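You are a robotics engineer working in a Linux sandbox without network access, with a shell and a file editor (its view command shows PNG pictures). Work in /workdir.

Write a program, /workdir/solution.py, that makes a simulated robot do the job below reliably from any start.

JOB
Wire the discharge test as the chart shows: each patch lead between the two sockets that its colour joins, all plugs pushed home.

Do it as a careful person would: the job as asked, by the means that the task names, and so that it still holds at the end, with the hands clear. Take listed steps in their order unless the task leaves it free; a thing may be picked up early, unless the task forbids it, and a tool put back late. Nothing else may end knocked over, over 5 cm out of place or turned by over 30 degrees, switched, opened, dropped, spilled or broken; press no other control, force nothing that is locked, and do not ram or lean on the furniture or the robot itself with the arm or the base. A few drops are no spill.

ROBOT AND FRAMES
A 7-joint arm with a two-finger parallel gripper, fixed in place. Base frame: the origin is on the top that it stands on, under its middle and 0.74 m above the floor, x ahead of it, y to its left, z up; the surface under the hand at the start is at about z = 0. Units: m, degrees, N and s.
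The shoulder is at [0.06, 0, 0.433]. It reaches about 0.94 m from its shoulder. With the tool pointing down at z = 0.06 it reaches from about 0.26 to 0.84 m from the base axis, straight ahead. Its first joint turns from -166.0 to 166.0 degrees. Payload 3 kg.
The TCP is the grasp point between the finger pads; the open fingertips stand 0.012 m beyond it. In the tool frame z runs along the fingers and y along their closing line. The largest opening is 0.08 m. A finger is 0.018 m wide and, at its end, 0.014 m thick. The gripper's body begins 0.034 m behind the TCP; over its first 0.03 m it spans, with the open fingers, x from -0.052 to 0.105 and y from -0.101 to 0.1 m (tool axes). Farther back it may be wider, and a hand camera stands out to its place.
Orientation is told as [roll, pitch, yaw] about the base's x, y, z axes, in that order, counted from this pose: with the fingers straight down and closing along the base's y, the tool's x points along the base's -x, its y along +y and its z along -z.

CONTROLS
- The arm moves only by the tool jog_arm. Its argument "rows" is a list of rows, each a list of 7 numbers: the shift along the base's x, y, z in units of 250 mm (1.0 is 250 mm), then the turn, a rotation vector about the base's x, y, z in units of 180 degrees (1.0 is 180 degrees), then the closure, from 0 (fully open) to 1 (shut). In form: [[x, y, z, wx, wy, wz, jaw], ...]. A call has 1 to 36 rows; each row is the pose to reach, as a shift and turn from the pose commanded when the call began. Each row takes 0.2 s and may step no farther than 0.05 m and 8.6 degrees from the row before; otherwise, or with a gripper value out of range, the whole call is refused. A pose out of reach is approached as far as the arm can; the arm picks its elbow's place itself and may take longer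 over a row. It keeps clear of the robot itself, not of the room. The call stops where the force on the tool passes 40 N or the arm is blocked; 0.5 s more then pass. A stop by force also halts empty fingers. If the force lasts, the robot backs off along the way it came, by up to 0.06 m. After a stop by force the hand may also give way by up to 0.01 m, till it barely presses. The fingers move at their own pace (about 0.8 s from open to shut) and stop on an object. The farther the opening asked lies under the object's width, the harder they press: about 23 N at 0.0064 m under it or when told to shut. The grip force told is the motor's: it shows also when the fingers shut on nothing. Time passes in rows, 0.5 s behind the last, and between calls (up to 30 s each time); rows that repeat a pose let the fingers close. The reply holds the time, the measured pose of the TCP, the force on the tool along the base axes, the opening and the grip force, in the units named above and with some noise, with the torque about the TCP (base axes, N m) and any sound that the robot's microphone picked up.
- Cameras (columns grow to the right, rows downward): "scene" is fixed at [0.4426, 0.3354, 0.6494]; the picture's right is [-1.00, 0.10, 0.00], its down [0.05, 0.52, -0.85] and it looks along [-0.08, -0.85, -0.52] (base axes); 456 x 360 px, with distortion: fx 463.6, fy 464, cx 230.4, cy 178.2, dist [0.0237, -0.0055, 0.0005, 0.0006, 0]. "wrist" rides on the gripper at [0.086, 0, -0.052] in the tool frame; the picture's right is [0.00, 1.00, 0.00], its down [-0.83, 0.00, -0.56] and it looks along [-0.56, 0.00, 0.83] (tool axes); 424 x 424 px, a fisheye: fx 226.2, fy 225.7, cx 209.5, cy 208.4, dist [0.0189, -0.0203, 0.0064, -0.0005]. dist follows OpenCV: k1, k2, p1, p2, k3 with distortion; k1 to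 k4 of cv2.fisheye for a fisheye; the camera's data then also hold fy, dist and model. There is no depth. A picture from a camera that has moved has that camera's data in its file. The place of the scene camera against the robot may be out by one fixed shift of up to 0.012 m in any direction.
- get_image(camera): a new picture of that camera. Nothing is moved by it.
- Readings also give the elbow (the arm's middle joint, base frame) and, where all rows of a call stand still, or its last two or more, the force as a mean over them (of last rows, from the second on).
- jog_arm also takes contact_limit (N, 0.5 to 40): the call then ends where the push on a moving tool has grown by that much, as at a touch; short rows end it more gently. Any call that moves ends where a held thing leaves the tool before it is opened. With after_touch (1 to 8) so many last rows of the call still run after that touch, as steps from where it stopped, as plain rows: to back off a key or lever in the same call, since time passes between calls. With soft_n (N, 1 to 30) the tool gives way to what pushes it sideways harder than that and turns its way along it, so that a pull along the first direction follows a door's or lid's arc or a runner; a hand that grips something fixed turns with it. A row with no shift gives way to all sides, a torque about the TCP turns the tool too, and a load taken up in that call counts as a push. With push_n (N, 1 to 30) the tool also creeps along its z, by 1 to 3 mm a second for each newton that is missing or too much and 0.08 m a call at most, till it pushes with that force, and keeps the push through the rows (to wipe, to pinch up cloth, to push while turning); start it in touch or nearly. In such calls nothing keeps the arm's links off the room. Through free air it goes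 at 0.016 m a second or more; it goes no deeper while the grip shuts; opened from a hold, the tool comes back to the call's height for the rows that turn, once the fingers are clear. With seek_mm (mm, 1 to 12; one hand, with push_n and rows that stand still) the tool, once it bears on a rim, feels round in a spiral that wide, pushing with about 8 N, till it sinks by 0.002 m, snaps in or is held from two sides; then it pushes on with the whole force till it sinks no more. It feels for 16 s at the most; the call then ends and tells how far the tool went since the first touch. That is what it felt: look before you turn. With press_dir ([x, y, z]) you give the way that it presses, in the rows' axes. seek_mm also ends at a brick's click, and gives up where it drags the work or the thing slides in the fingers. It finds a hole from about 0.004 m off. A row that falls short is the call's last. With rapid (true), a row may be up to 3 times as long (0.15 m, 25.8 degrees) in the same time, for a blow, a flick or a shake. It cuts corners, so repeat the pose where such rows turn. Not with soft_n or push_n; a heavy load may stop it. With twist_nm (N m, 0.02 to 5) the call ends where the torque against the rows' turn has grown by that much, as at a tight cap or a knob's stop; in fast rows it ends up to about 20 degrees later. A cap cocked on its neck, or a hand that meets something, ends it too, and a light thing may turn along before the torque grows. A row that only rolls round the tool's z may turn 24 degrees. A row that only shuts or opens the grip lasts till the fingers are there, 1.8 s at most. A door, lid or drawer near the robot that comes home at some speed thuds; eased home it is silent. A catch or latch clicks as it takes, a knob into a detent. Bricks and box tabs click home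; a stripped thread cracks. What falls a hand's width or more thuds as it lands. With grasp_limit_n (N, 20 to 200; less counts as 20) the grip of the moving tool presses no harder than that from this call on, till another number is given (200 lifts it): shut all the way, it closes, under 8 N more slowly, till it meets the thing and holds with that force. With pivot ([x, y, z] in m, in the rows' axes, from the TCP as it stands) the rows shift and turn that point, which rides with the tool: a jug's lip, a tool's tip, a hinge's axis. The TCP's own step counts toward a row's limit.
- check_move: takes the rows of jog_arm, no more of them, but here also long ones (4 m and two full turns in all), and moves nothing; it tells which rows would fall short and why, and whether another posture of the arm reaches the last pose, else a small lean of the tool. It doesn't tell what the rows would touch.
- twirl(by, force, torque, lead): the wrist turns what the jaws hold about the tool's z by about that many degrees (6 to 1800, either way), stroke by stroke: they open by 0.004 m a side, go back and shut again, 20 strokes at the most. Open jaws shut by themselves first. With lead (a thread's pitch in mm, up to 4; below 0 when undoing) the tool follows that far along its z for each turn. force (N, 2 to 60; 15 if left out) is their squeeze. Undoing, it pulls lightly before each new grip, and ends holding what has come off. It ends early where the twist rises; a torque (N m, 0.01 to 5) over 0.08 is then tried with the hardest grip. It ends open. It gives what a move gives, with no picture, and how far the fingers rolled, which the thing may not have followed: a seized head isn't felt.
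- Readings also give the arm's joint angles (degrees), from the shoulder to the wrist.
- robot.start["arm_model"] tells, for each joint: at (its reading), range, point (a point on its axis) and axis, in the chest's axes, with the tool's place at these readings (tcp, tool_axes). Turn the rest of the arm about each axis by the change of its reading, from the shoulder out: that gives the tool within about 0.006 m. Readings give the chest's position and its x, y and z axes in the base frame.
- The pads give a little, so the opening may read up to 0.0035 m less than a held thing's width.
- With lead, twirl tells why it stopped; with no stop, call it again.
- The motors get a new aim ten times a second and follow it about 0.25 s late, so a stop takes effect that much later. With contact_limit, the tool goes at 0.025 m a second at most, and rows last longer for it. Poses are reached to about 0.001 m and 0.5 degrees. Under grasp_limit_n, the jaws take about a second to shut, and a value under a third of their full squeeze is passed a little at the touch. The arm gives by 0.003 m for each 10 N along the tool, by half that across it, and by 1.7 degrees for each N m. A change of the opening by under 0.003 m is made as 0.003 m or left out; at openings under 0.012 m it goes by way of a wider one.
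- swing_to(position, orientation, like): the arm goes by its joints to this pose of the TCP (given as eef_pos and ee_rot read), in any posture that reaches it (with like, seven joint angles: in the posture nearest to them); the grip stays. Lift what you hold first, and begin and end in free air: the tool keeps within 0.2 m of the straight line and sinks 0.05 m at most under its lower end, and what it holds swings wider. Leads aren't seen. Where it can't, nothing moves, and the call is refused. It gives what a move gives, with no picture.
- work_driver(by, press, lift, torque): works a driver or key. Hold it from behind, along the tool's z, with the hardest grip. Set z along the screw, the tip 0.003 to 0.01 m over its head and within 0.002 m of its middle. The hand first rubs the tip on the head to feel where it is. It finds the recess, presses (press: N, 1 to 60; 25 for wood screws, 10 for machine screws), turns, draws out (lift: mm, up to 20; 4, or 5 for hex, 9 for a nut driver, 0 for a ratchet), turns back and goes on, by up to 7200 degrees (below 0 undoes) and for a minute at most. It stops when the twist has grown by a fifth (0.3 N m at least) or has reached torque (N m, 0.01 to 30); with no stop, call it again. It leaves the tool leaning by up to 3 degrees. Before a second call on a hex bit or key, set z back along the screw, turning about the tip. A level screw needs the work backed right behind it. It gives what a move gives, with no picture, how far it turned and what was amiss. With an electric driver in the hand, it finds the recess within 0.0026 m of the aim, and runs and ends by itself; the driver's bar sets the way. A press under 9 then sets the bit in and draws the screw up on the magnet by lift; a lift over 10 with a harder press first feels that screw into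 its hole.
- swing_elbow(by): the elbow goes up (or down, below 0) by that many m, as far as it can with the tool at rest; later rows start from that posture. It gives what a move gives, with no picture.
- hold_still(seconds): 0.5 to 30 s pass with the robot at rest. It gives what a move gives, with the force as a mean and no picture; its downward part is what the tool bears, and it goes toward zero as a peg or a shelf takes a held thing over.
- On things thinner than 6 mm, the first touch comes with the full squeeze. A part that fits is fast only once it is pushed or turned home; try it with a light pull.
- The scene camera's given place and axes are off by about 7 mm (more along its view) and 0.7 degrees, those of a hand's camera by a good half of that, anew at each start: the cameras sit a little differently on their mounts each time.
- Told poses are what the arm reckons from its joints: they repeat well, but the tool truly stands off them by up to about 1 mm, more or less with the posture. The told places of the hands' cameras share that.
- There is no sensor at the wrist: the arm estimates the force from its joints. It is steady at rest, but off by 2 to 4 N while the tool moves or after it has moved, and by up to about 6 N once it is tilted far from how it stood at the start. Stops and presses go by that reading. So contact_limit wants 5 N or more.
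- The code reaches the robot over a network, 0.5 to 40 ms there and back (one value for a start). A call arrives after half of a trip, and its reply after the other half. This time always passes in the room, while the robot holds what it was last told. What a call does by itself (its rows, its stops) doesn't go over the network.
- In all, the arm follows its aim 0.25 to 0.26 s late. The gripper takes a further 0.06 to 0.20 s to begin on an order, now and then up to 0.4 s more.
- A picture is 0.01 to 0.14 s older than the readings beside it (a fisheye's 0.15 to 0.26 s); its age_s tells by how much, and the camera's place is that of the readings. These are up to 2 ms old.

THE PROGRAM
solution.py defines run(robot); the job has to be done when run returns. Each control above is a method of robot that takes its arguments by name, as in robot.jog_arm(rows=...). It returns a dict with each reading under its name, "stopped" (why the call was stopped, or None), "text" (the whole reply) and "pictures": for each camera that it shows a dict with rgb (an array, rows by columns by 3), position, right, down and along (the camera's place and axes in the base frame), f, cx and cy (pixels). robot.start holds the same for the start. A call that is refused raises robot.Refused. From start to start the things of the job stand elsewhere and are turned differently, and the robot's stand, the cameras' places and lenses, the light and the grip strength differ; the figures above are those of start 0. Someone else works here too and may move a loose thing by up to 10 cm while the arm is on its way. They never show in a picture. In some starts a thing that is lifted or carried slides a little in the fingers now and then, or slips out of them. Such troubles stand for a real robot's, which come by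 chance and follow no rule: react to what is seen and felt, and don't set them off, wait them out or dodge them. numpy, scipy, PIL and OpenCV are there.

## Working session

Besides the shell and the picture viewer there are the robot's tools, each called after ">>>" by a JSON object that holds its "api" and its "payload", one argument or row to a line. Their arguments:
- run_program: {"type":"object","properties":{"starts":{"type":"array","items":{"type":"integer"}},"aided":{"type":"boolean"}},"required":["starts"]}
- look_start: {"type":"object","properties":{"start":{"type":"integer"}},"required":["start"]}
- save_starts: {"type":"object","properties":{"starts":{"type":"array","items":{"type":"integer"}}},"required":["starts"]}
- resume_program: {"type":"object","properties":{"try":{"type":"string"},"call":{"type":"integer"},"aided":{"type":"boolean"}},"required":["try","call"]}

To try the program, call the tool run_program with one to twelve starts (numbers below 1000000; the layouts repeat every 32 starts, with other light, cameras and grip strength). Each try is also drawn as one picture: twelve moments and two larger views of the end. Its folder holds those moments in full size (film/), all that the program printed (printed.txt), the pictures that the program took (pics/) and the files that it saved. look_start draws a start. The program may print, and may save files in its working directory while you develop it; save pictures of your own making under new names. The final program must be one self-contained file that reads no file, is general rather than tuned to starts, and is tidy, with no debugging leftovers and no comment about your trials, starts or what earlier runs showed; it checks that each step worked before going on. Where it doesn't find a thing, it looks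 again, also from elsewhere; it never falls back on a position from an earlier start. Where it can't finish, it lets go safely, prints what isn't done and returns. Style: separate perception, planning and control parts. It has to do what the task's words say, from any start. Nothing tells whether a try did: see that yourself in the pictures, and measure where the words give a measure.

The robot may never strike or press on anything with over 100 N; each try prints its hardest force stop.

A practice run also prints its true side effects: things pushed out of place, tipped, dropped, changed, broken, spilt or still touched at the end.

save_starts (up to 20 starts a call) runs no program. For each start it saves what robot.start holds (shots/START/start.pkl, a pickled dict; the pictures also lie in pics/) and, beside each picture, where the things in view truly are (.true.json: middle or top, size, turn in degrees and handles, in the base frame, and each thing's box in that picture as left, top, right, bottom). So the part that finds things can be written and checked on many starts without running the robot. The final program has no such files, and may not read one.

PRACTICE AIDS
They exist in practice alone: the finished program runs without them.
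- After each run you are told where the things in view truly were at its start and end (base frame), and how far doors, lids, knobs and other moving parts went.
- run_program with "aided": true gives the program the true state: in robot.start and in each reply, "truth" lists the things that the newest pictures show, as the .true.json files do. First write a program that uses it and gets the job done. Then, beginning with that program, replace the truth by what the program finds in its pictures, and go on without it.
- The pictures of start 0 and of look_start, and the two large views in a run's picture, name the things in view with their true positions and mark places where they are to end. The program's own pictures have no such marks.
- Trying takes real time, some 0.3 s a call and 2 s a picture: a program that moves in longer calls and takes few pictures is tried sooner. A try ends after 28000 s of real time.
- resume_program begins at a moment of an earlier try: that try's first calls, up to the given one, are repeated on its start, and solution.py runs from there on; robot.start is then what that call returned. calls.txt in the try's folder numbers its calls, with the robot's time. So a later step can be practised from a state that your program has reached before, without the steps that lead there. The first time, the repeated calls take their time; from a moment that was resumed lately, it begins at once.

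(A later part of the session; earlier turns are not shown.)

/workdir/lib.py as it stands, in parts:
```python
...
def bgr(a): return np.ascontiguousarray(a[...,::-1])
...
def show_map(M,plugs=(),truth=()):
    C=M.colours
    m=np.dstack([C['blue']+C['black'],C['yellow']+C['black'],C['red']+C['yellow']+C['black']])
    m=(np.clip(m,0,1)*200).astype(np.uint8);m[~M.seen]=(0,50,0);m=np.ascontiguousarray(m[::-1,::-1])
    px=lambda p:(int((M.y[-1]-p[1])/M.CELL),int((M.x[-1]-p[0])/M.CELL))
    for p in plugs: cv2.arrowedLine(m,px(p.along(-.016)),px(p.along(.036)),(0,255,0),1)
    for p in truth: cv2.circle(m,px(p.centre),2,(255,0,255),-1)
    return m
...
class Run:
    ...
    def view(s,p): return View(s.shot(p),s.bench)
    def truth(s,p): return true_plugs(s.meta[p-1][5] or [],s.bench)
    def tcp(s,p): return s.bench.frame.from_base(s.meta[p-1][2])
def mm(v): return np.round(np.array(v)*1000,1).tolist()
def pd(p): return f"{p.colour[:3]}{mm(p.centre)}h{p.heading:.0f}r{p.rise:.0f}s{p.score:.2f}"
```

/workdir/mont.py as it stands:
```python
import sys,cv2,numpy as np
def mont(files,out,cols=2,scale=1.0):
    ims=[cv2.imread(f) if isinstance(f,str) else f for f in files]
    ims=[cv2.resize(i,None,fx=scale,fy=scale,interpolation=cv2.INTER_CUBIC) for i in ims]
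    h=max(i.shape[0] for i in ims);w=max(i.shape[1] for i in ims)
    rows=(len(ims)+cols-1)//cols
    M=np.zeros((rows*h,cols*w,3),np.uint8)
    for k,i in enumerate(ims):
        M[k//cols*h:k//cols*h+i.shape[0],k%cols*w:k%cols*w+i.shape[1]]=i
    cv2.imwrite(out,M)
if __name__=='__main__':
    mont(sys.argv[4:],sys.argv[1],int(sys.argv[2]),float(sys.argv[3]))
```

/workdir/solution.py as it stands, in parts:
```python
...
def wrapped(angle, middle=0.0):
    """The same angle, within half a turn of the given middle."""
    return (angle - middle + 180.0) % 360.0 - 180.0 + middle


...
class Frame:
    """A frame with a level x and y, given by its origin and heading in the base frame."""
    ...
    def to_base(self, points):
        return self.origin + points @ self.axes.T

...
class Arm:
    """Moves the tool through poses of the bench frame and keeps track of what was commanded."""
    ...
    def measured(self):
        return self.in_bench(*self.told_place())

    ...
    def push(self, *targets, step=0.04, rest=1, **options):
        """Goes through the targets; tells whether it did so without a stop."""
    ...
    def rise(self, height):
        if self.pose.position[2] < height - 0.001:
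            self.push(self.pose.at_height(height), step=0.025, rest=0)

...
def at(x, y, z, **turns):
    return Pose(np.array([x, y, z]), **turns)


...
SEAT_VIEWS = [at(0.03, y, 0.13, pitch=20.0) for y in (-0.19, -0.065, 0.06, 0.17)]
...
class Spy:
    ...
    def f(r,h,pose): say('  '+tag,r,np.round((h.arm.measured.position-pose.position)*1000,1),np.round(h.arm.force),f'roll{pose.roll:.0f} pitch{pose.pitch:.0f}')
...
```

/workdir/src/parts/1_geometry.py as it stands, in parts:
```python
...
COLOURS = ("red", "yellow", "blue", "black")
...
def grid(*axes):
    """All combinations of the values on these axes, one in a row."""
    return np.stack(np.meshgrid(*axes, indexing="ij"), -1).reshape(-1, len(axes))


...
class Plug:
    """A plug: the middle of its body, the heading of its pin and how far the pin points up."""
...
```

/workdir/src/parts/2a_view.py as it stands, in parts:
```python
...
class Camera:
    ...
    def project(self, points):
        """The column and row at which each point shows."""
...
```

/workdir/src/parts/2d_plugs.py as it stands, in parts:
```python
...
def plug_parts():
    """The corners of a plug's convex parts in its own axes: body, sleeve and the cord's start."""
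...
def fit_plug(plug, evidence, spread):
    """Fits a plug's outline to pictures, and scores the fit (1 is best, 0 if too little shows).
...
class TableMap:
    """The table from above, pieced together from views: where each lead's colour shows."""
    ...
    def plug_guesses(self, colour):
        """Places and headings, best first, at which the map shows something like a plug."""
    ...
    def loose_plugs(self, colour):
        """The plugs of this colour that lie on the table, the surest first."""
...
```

View /workdir/v/a.png

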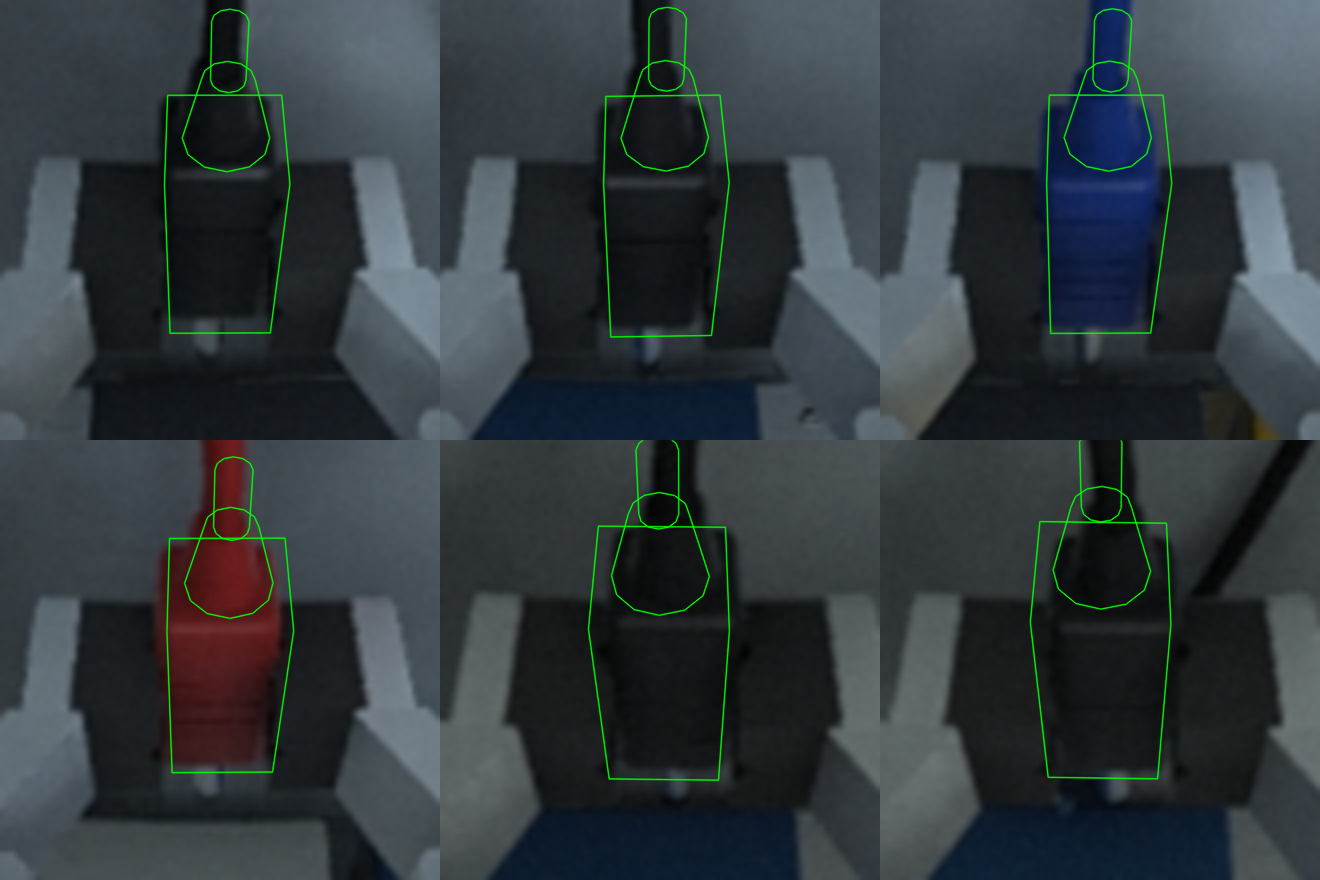

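View /workdir/v/b.png

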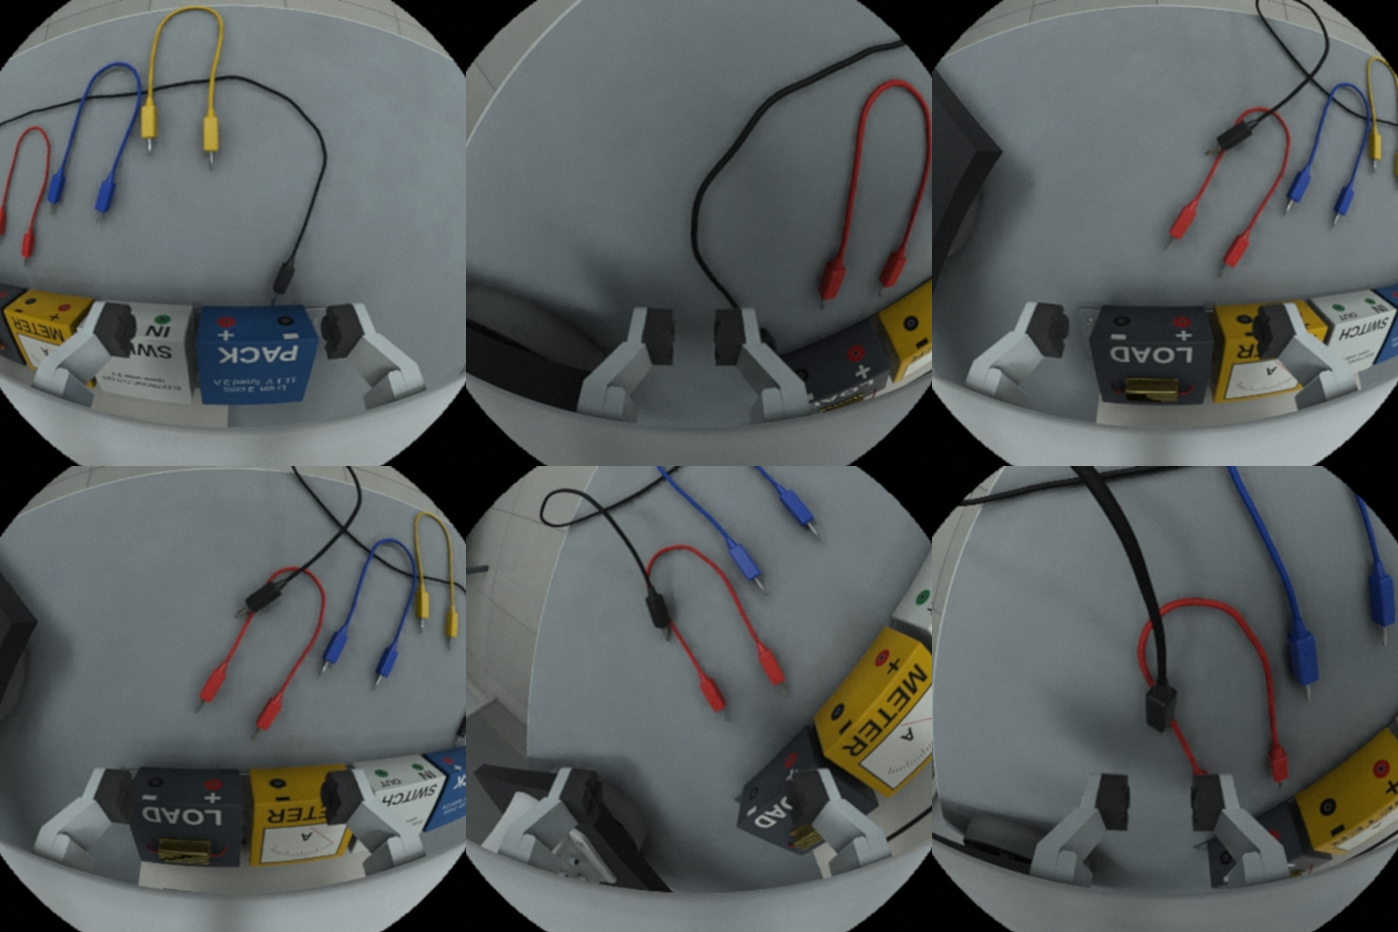

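```bash
cd /workdir; python3 - <<'E'
exec(open('lib.py').read())
R=Run('014_start5');R0=Run('014_start0')
ims=[]
for p,g in ((87,(-114,51)),(91,(-132,42))):
    v=R.view(p);im=cv2.resize(bgr(v.rgb),None,fx=1,fy=1);c=v.project(np.array([g[0]/1e3,g[1]/1e3,.002]));cv2.circle(im,tuple(c.astype(int)),3,(0,255,0),1);ims.append(im)
V=[R0.view(p) for p in range(37,47)]
ims+=[bgr(v.rgb) for v in V[3:9]]
mont(ims,'v/a.png',4,.9)
M=TableMap(V);cv2.imwrite('v/b.png',show_map(M))
for c in COLOURS: print(c,[pd(g) for g in M.plug_guesses(c)],[pd(g) for g in M.loose_plugs(c)])
E
grep -n "jog_arm" runs/014_start0/calls.txt | sed -n 88,92p | cut -c1-200; sed -n 112,122p runs/014_start0/calls.txt | cut -c1-300
```

```text
red ['red[-66.0, -102.0, 6.5]h-24r0s0.00', 'red[-96.0, -159.0, 6.5]h-24r0s0.00', 'red[-54.0, -108.0, 6.5]h-24r0s0.00', 'red[-84.0, -165.0, 6.5]h-36r0s0.00'] ['red[-65.9, -101.6, 7.2]h-27r0s0.99', 'red[-95.8, -157.9, 6.7]h-30r1s0.99']
yellow [] []
blue ['blu[-126.0, 33.0, 6.5]h-24r0s0.00', 'blu[-138.0, -36.0, 6.5]h-24r0s0.00', 'blu[-138.0, 39.0, 6.5]h156r0s0.00', 'blu[-126.0, -39.0, 6.5]h-24r0s0.00'] ['blu[-123.7, 31.8, 6.8]h-22r0s0.90', 'blu[-135.9, -35.5, 7.5]h-25r1s0.81']
black ['bla[-87.0, -456.0, 6.5]h-48r0s0.00', 'bla[-105.0, -435.0, 6.5]h144r0s0.00', 'bla[-183.0, -111.0, 6.5]h-60r0s0.00', 'bla[-174.0, -120.0, 6.5]h-48r0s0.00'] ['bla[-179.3, -112.8, 8.9]h-45r-16s0.74']
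122:122 168.0 s jog_arm
124:124 169.8 s jog_arm
125:125 170.9 s jog_arm
126:126 172.1 s jog_arm
128:128 175.2 s jog_arm
112 159.4 s jog_arm
113 159.4 s get_image
114 160.4 s jog_arm
115 160.4 s get_image
116 163.7 s jog_arm
117 164.4 s jog_arm
118 166.0 s jog_arm
119 166.1 s get_image
120 167.0 s jog_arm
121 167.1 s get_image
122 168.0 s jog_arm
```

View /workdir/v/a.png

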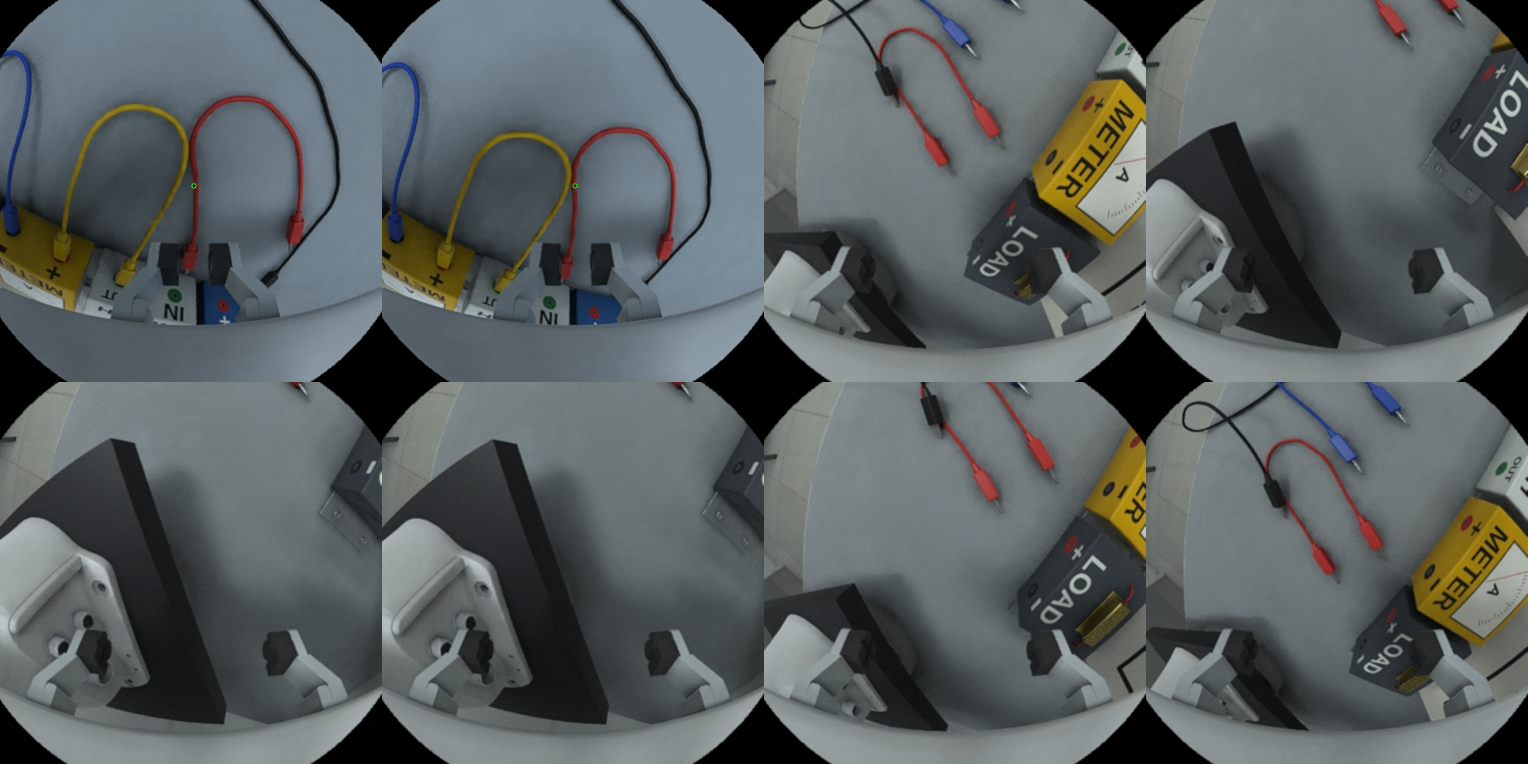

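View /workdir/v/b.png

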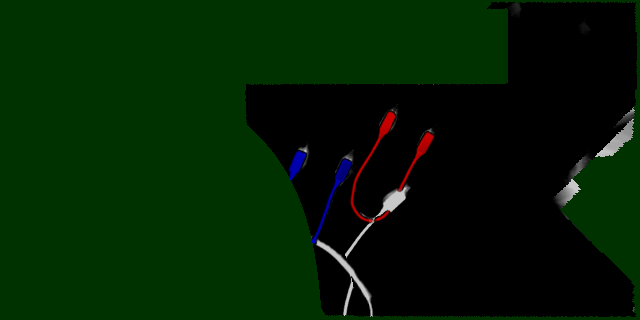

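```bash
cd /workdir; cat src/parts/*.py > solution.py; python3 - <<'E' >> solution.py
exec(open('lib.py').read())
R=Run('014_start0');f=R.bench.frame
print(f'''
def run(robot):
    arm=Arm(robot);arm.frame=Frame({f.origin[0]},{f.origin[1]},{f.heading})
    def show(t): print(t,np.round(arm.measured.position,3),round(arm.measured.yaw),np.round(robot and arm.reply["joint angles"]),arm.reply["stopped"],[l for l in arm.reply["text"].split(chr(10)) if not l.startswith(("t:","eef","ee_","force","moment","grip","joint","chest","mean"))])
    show('start')
    arm.push(at(-.181,-.111,.12,yaw=-67),at(-.181,-.111,.078,yaw=-67),rest=2);show('a')
    arm.push(at(-.181,-.111,.078,yaw=-67),rest=2);show('b')
    arm.rise(.12);show('rise')
    for p in SEAT_VIEWS[:2]: arm.push(p,rest=2);show('seat')
    r=robot.swing_to(position=list(arm.frame.to_base(np.array([-.085,0,.2]))),orientation=[0,0,wrapped(arm.frame.heading)],like=[-60,20,0,130,0,40,90]);arm.reply=r;show('swing')
''')
E
```

```text
(no output)
```

>>> {"api": "resume_program", "payload": {
  "try": "014_start0",
  "call": 114
}}

```text
start 0: the program ran to its end; ended at 174 s after 6 calls; force stops 0; side effects: none; picture: runs/015_start0/film.png
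truly, at the start (base frame, m): red patch lead middle [0.294, -0.288, 0.003]; red banana plug middle [0.21, -0.348, 0.007], turned 107.0 degrees; red banana plug middle [0.191, -0.287, 0.007], turned 107.0 degrees; yellow patch lead middle [0.519, -0.354, 0.004]; yellow banana plug middle [0.462, -0.449, 0.007], turned 138.0 degrees; yellow banana plug middle [0.434, -0.391, 0.007], turned 136.0 degrees; blue patch lead middle [0.415, -0.335, 0.006]; blue banana plug middle [0.345, -0.402, 0.007], turned 112.0 degrees; blue banana plug middle [0.306, -0.346, 0.007], turned 109.0 degrees; black patch lead middle [0.396, -0.343, 0.002]; black banana plug middle [0.106, -0.27, 0.007], turned 134.0 degrees; black banana plug middle [0.462, -0.635, 0.007], turned 134.0 degrees; wiring chart middle [0.041, -0.587, 0.133], turned 131.0 degrees
truly, at the end (base frame, m): red patch lead middle [0.294, -0.289, 0.003]; red banana plug middle [0.21, -0.348, 0.007], turned 107.0 degrees; red banana plug middle [0.191, -0.287, 0.007], turned 105.0 degrees; yellow patch lead middle [0.522, -0.352, 0.004]; yellow banana plug middle [0.465, -0.444, 0.007], turned 135.0 degrees; yellow banana plug middle [0.434, -0.391, 0.007], turned 136.0 degrees; blue patch lead middle [0.415, -0.335, 0.006]; blue banana plug middle [0.345, -0.402, 0.007], turned 112.0 degrees; blue banana plug middle [0.306, -0.346, 0.007], turned 109.0 degrees; black patch lead middle [0.454, -0.344, 0.017]; black banana plug middle [0.284, -0.256, 0.011], turned -108.0 degrees; black banana plug middle [0.414, -0.597, 0.007], turned 117.0 degrees; wiring chart middle [0.041, -0.587, 0.133], turned 131.0 degrees
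start [-0.116 -0.318  0.165] -6 [-149.   25.   67.  163.  148.  -19.  -90.] None ['elbow: [-0.0429, -0.149, 0.705]', "out of reach, approached as far as the arm can: row 1 (row 1: the arm would meet the robot's body; short by 0.036 m and 0.0 degrees)"]
a [-0.181 -0.111  0.078] -67 [-56.  37.  16. 131. 142. -16.  16.] None ['elbow: [0.2219, -0.197, 0.6368]']
b [-0.181 -0.111  0.078] -67 [-56.  37.  16. 131. 142. -16.  16.] None ['elbow: [0.2219, -0.197, 0.6368]']
rise [-0.181 -0.111  0.12 ] -67 [-63.  32.  23. 133. 144. -21.  13.] None ['elbow: [0.1929, -0.1902, 0.663]']
seat [-0.    -0.179  0.128] -9 [-118.   42.   34.  124.  162.  -33. -108.] None ['elbow: [-0.019, -0.2531, 0.624]', 'out of reach, approached as far as the arm can: row 9 (row 9: joint 5, 6 at its end (1 is at the shoulder); short by 0.009 m and 3.0 degrees)']
seat [-0.001 -0.17   0.126] -9 [-116.   42.   34.  123.  162.  -33. -107.] None ['elbow: [-0.0151, -0.2561, 0.621]', 'out of reach, approached as far as the arm can: row 1 (row 1: joint 5, 6 at its end (1 is at the shoulder); short by 0.022 m and 0.0 degrees)']
swing [-0.085 -0.     0.2  ] 0 [-58.  13.  -1. 143.   0.  24.  76.] None ['elbow: [0.139, -0.1281, 0.723]']
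```

```bash
cd /workdir; grep -h "held" runs/014_start5/log.txt runs/014_start0/log.txt | cut -c1-130; cat > t_shape.py <<'E'
exec(open('lib.py').read())
import re
data=[]
for n in ('014_start5','014_start0'):
    R=Run(n)
    for l in open(R.d+'/log.txt'):
        if ' held' in l:
            p=int(re.search(r' p(\d+)\]',l)[1]);t=R.tcp(p);q=min(R.truth(p),key=lambda q:np.linalg.norm(q.centre-t))
            g=[float(x) for x in re.search(r'guess \[(.*?)\]',l)[1].split()]
            data.append((n,p,R.view(p),t,q,g))
def parts(bev,L=.032):
    P=plug_parts();h=np.array([L/2,.0065,.0065])
    P[0]=np.vstack([grid(*[[-a,a] for a in h-bev*(1-np.eye(3)[k])]) for k in range(3)])
    return P
for bev in (0,.001,.0018):
    PLUG_PARTS=parts(bev);print('bevel',bev)
    for n,p,v,t,q,g in data:
        if q.colour=='black' or abs(q.heading)>20: continue
        g0=Plug(q.colour,t+np.array([g[0]/1e3,0,-.0095]))
        f=fit_plug(g0,[(v,v.colours[q.colour],v.before_table)],(0,.001,.003,1.5,6))
        f2=fit_plug(g0,[(v,v.colours[q.colour],v.before_table)],(0.003,.001,.003,1.5,6))
        print(n[-1],p,q.colour,mm(f.centre-t),round(f.rise,1),round(f.heading,1),round(f.score,2),'| free',mm(f2.centre-t),round(f2.rise,1),'| true',mm(q.centre-t),q.rise)
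E
python3 t_shape.py
```

```text
[40 t53 p17]   held [  4.8  -1.  -12.6] r-0.1 h-0.2 s0.93 guess [  2.1   0.  -12.3] true [-0.3  0.  -9.2] 0 0
[91 t134 p26]   held [  5.7  -1.  -11.9] r1.2 h1.6 s0.94 guess [  2.4   0.  -11.5] true [ 1.1 -0.5 -8.8] 1 1
[168 t244 p39]   held [  3.3  -1.  -10.7] r-2.6 h-0.4 s0.93 guess [ 2.2  0.  -9.6] true [ 0.2 -0.8 -9.7] 0 0
[219 t317 p48]   held [  4.5  -0.9 -10.8] r-2.3 h1.2 s0.89 guess [ 2.6  0.  -9.7] true [ 3.3 -0.3 -9.7] 0 1
[288 t416 p61]   held [  2.3  -1.1 -10.3] r-3.4 h-0.3 s0.95 guess [ 1.8  0.  -9.3] true [ 0.3 -0.1 -9.5] -1 0
[323 t463 p66]   held [  3.   -0.7 -10.3] r-2.7 h1.2 s0.93 guess [ 1.7  0.  -9.3] true [ 1.4 -0.1 -9.2] 0 0
[411 t589 p83]   held [  2.8  -1.2 -10. ] r-3.9 h-0.5 s0.94 guess [ 2.4  0.  -8.2] true [-0.3 -1.3 -8.5] -2 0
[40 t58 p17]   held [  4.4   0.9 -11.8] r-1.0 h-1.0 s0.97 guess [  2.1   0.  -10.4] true [ 0.7 -0.6 -9.4] 0 0
[257 t328 p89]   held [ 5.9  0.8 -7. ] r4.1 h-0.7 s0.84 guess [  2.2   0.  -10.8] true [21.  -0.3 -5.8] -3 180
[317 t422 p98]   held [  7.6   1.  -11. ] r11.6 h0.2 s0.96 guess [  2.7   0.  -12.3] true [ 3.1 -0.5 -9.8] 1 0
[461 t637 p151]   held [  4.7   1.3 -13.9] r-8.8 h1.0 s0.45 guess [  1.8   0.  -10.1] true [-3.9 -0.2 -5.5] -11 0
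[504 t709 p164]   held [  6.1   0.5 -10.5] r9.6 h-0.6 s0.98 guess [  1.6   0.  -10.9] true [  2.7  -0.7 -10. ] 0 0
[653 t931 p205]   held [ 5.5  0.8 -9.1] r6.1 h-1.5 s0.98 guess [  1.9   0.  -11.1] true [ 3.4 -0.2 -9.2] 0 0
[729 t1049 p218]   held [  3.4  -0.6 -21.4] r-10.6 h-5.1 s0.60 guess [  2.1   0.  -10.7] true [ 2.2 -0.6 -8.6] -4 0
[837 t1212 p242]   held [ 5.   1.3 -7.7] r4.0 h-0.8 s0.93 guess [ 1.8  0.  -8.5] true [ 2.2 -0.4 -8.5] -2 0
[845 t1222 p243]   held [ 5.1  1.4 -7.4] r3.9 h-0.5 s0.93 guess [ 1.8  0.  -8.5] true [ 2.2 -0.5 -7.8] -1 0
[849 t1226 p243]    ! ['stopped in row 2: it sank and bears again, or is held from two sides; the commanded pose is now the measur
[920 t1337 p256]   held [ 4.6  1.6 -8.5] r3.4 h0.8 s0.91 guess [ 1.9  0.  -8.1] true [ 3.  -0.4 -9.2] 0 1
[928 t1347 p257]   held [ 6.3  1.4 -9.3] r6.7 h0.8 s0.90 guess [ 1.9  0.  -8.1] true [ 2.5 -0.  -8.8] 0 0
[932 t1351 p257]    ! ['stopped in row 2: it sank and bears again, or is held from two sides; the commanded pose is now the measur
[1004 t1459 p274]   held [  4.6   0.9 -14.7] r1.3 h0.3 s0.98 guess [  1.6   0.  -15.5] true [18.9  0.6 -9.6] 0 -174
[1077 t1567 p287]   held [10.   1.1 -7.8] r7.6 h0.1 s0.99 guess [  6.6   0.  -11.2] true [28.7 -0.5 -8.4] 1 -179
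[1120 t1625 p292]   held [  6.3   1.5 -10.2] r6.4 h-0.2 s0.91 guess [ 2.2  0.  -9.8] true [ 2.4 -0.4 -9.8] 0 0
[1182 t1710 p305]   held [  6.    1.1 -10.7] r6.4 h-0.1 s0.92 guess [  1.4   0.  -10.5] true [ 11.2 -10.7  -9.4] -1 89
[1258 t1832 p318]   held [  5.2   1.3 -10.3] r5.3 h0.4 s0.85 guess [  1.5   0.  -11.5] true [ 2.9  5.9 -9.7] 0 -35
[1266 t1843 p319]   held [  5.3   1.4 -10.3] r4.9 h-0.4 s0.82 guess [  1.5   0.  -11.5] true [  1.5   3.3 -10. ] 0 -18
[1270 t1846 p319]    ! ['stopped in row 2: it sank and bears again, or is held from two sides; the commanded pose is now the measu
[1337 t1948 p332]   held [ 4.7  1.2 -9.7] r3.4 h0.4 s0.92 guess [ 2.2  0.  -9.8] true [ 2.2 -1.2 -9.6] 0 1
[1345 t1959 p333]   held [ 4.7  1.  -9.8] r3.4 h-0.5 s0.91 guess [ 2.2  0.  -9.8] true [ 2.2 -0.6 -9.7] 0 0
[1349 t1963 p333]    ! ['stopped in row 2: it sank and bears again, or is held from two sides; the commanded pose is now the measu
[1423 t2078 p350]   held [ 6.8  1.6 -9.8] r6.3 h0.5 s0.91 guess [ 2.9  0.  -9.7] true [ 3.8 -0.6 -9.8] 0 0
[1482 t2165 p359]   held [ 6.3  1.3 -9.1] r4.5 h0.2 s0.93 guess [ 3.5  0.  -9.4] true [ 4.2 -0.7 -9.7] 0 0
[1490 t2175 p360]   held [ 7.3  1.  -9.8] r6.0 h-0.1 s0.94 guess [ 3.5  0.  -9.4] true [ 4.3 -1.1 -9.2] 0 0
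[1494 t2179 p360]    ! ['stopped in row 2: it sank and bears again, or is held from two sides; the commanded pose is now the measu
[1621 t2370 p389]   held [12.3  1.1 -9.7] r6.2 h-0.6 s0.84 guess [ 7.7  0.  -9.3] true [ 8.2 -0.7 -8.8] 0 0Traceback (most recent call last):
  File "/workdir/t_shape.py", line 9, in <module>
    g=[float(x) for x in re.search(r'guess \[(.*?)\]',l)[1].split()]
                         ~~~~~~~~~~~~~~~~~~~~~~~~~~~~~~~^^^
TypeError: 'NoneType' object is not subscriptable
```

```bash
cd /workdir; sed -i "s/if ' held' in l:/if '  held' in l:/" t_shape.py; sed -i "s/for bev in (0,.001,.0018):/for bev in (0,.0015):/" t_shape.py; python3 t_shape.py; python3 - <<'E'
exec(open('lib.py').read())
for n in ('014_start5','014_start0'):
    R=Run(n);print(np.round(R.bench.mount[:3]*1000,2),np.round(R.bench.mount[3:],2),R.bench.sockets[0])
E
```

```text
bevel 0
5 39 blue [2.2, -1.0, -9.8] -3.7 -0.3 0.94 | free [4.6, -0.9, -11.6] -2.7 | true [0.2, -0.8, -9.7] 0
5 48 blue [2.6, -0.9, -9.4] -3.2 1.2 0.89 | free [5.8, -0.8, -11.8] -1.7 | true [3.3, -0.3, -9.7] 0
5 61 yellow [1.8, -1.1, -9.8] -4.3 -0.2 0.95 | free [3.3, -1.0, -10.9] -3.7 | true [0.3, -0.1, -9.5] -1
5 66 yellow [1.7, -0.7, -9.3] -3.3 1.2 0.93 | free [4.1, -0.7, -11.2] -2.2 | true [1.4, -0.1, -9.2] 0
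5 83 red [2.4, -1.2, -9.8] -3.6 -0.5 0.94 | free [4.1, -1.2, -11.1] -2.8 | true [-0.3, -1.3, -8.5] -2
0 242 blue [1.8, 1.4, -5.5] 3.2 -0.8 0.93 | free [5.7, 1.4, -7.9] 5.7 | true [2.2, -0.4, -8.5] -2
0 243 blue [1.8, 1.5, -4.9] 4.1 -0.4 0.93 | free [5.7, 1.4, -7.4] 5.6 | true [2.2, -0.5, -7.8] -1
0 256 yellow [1.9, 1.6, -6.6] 3.3 0.8 0.91 | free [6.1, 1.6, -9.4] 4.9 | true [3.0, -0.4, -9.2] 0
0 257 yellow [1.9, 1.5, -6.2] 5.5 0.6 0.9 | free [7.1, 1.4, -9.8] 5.6 | true [2.5, -0.0, -8.8] 0
0 292 blue [2.2, 1.6, -7.6] 2.5 -0.2 0.91 | free [5.9, 1.6, -9.9] 4.6 | true [2.4, -0.4, -9.8] 0
0 332 blue [2.2, 1.2, -7.9] 2.3 0.4 0.92 | free [5.5, 1.2, -10.2] 3.2 | true [2.2, -1.2, -9.6] 0
0 333 blue [2.2, 1.0, -8.1] 2.2 -0.4 0.91 | free [5.5, 1.0, -10.5] 2.9 | true [2.2, -0.6, -9.7] 0
0 350 yellow [2.9, 1.6, -7.1] 4.0 0.4 0.91 | free [6.3, 1.6, -9.4] 4.7 | true [3.8, -0.6, -9.8] 0
0 359 yellow [3.5, 1.3, -7.1] 3.6 0.3 0.93 | free [7.3, 1.3, -9.7] 4.9 | true [4.2, -0.7, -9.7] 0
0 360 yellow [3.5, 1.1, -7.0] 4.6 -0.0 0.94 | free [6.8, 1.1, -9.3] 5.2 | true [4.3, -1.1, -9.2] 0
0 389 blue [7.7, 1.2, -6.6] 6.5 -0.5 0.82 | free [14.6, 1.1, -10.8] 8.3 | true [8.2, -0.7, -8.8] 0
bevel 0.0015
5 39 blue [2.2, -0.9, -9.8] -2.0 -0.2 0.94 | free [2.6, -0.9, -10.1] -1.8 | true [0.2, -0.8, -9.7] 0
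5 48 blue [2.6, -0.9, -9.0] -2.6 1.3 0.9 | free [4.8, -0.8, -10.7] -1.5 | true [3.3, -0.3, -9.7] 0
5 61 yellow [1.8, -1.0, -9.7] -3.2 -0.2 0.96 | free [1.7, -1.0, -9.6] -3.2 | true [0.3, -0.1, -9.5] -1
5 66 yellow [1.7, -0.7, -9.1] -2.5 1.3 0.95 | free [2.8, -0.7, -9.9] -2.0 | true [1.4, -0.1, -9.2] 0
5 83 red [2.4, -1.1, -9.5] -2.9 -0.4 0.95 | free [2.6, -1.1, -9.6] -2.8 | true [-0.3, -1.3, -8.5] -2
0 242 blue [1.8, 1.4, -6.8] 0.7 -0.8 0.93 | free [2.7, 1.4, -7.4] 1.2 | true [2.2, -0.4, -8.5] -2
0 243 blue [1.8, 1.5, -6.4] 0.6 -0.5 0.94 | free [2.6, 1.5, -6.9] 1.0 | true [2.2, -0.5, -7.8] -1
0 256 yellow [1.9, 1.5, -8.3] -0.9 0.7 0.92 | free [3.4, 1.5, -9.4] -0.4 | true [3.0, -0.4, -9.2] 0
0 257 yellow [1.9, 1.4, -8.0] -0.3 0.6 0.91 | free [4.6, 1.4, -9.9] 0.7 | true [2.5, -0.0, -8.8] 0
0 292 blue [2.2, 1.6, -9.6] -2.6 -0.3 0.93 | free [3.2, 1.6, -10.4] -2.1 | true [2.4, -0.4, -9.8] 0
0 332 blue [2.2, 1.2, -9.7] -2.4 0.3 0.93 | free [3.0, 1.1, -10.3] -2.0 | true [2.2, -1.2, -9.6] 0
0 333 blue [2.2, 1.0, -9.9] -2.4 -0.5 0.92 | free [3.0, 1.0, -10.4] -2.0 | true [2.2, -0.6, -9.7] 0
0 350 yellow [2.9, 1.5, -9.2] -2.1 0.3 0.92 | free [3.8, 1.5, -9.9] -1.7 | true [3.8, -0.6, -9.8] 0
0 359 yellow [3.5, 1.3, -8.9] -1.1 0.2 0.93 | free [4.7, 1.2, -9.7] -0.5 | true [4.2, -0.7, -9.7] 0
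0 360 yellow [3.5, 1.1, -8.8] -0.5 -0.1 0.94 | free [4.2, 1.1, -9.3] -0.4 | true [4.3, -1.1, -9.2] 0
0 389 blue [7.7, 1.2, -8.1] 2.2 -0.4 0.84 | free [12.2, 1.2, -11.0] 3.3 | true [8.2, -0.7, -8.8] 0
[-2.69  0.47 -4.3 ] [-0.26  0.05 -0.3 ] [0.         0.21748145 0.0360094 ]
[ 1.26 -0.38  6.91] [-0.19 -0.07 -0.33] [0.         0.21756201 0.03595707]
```

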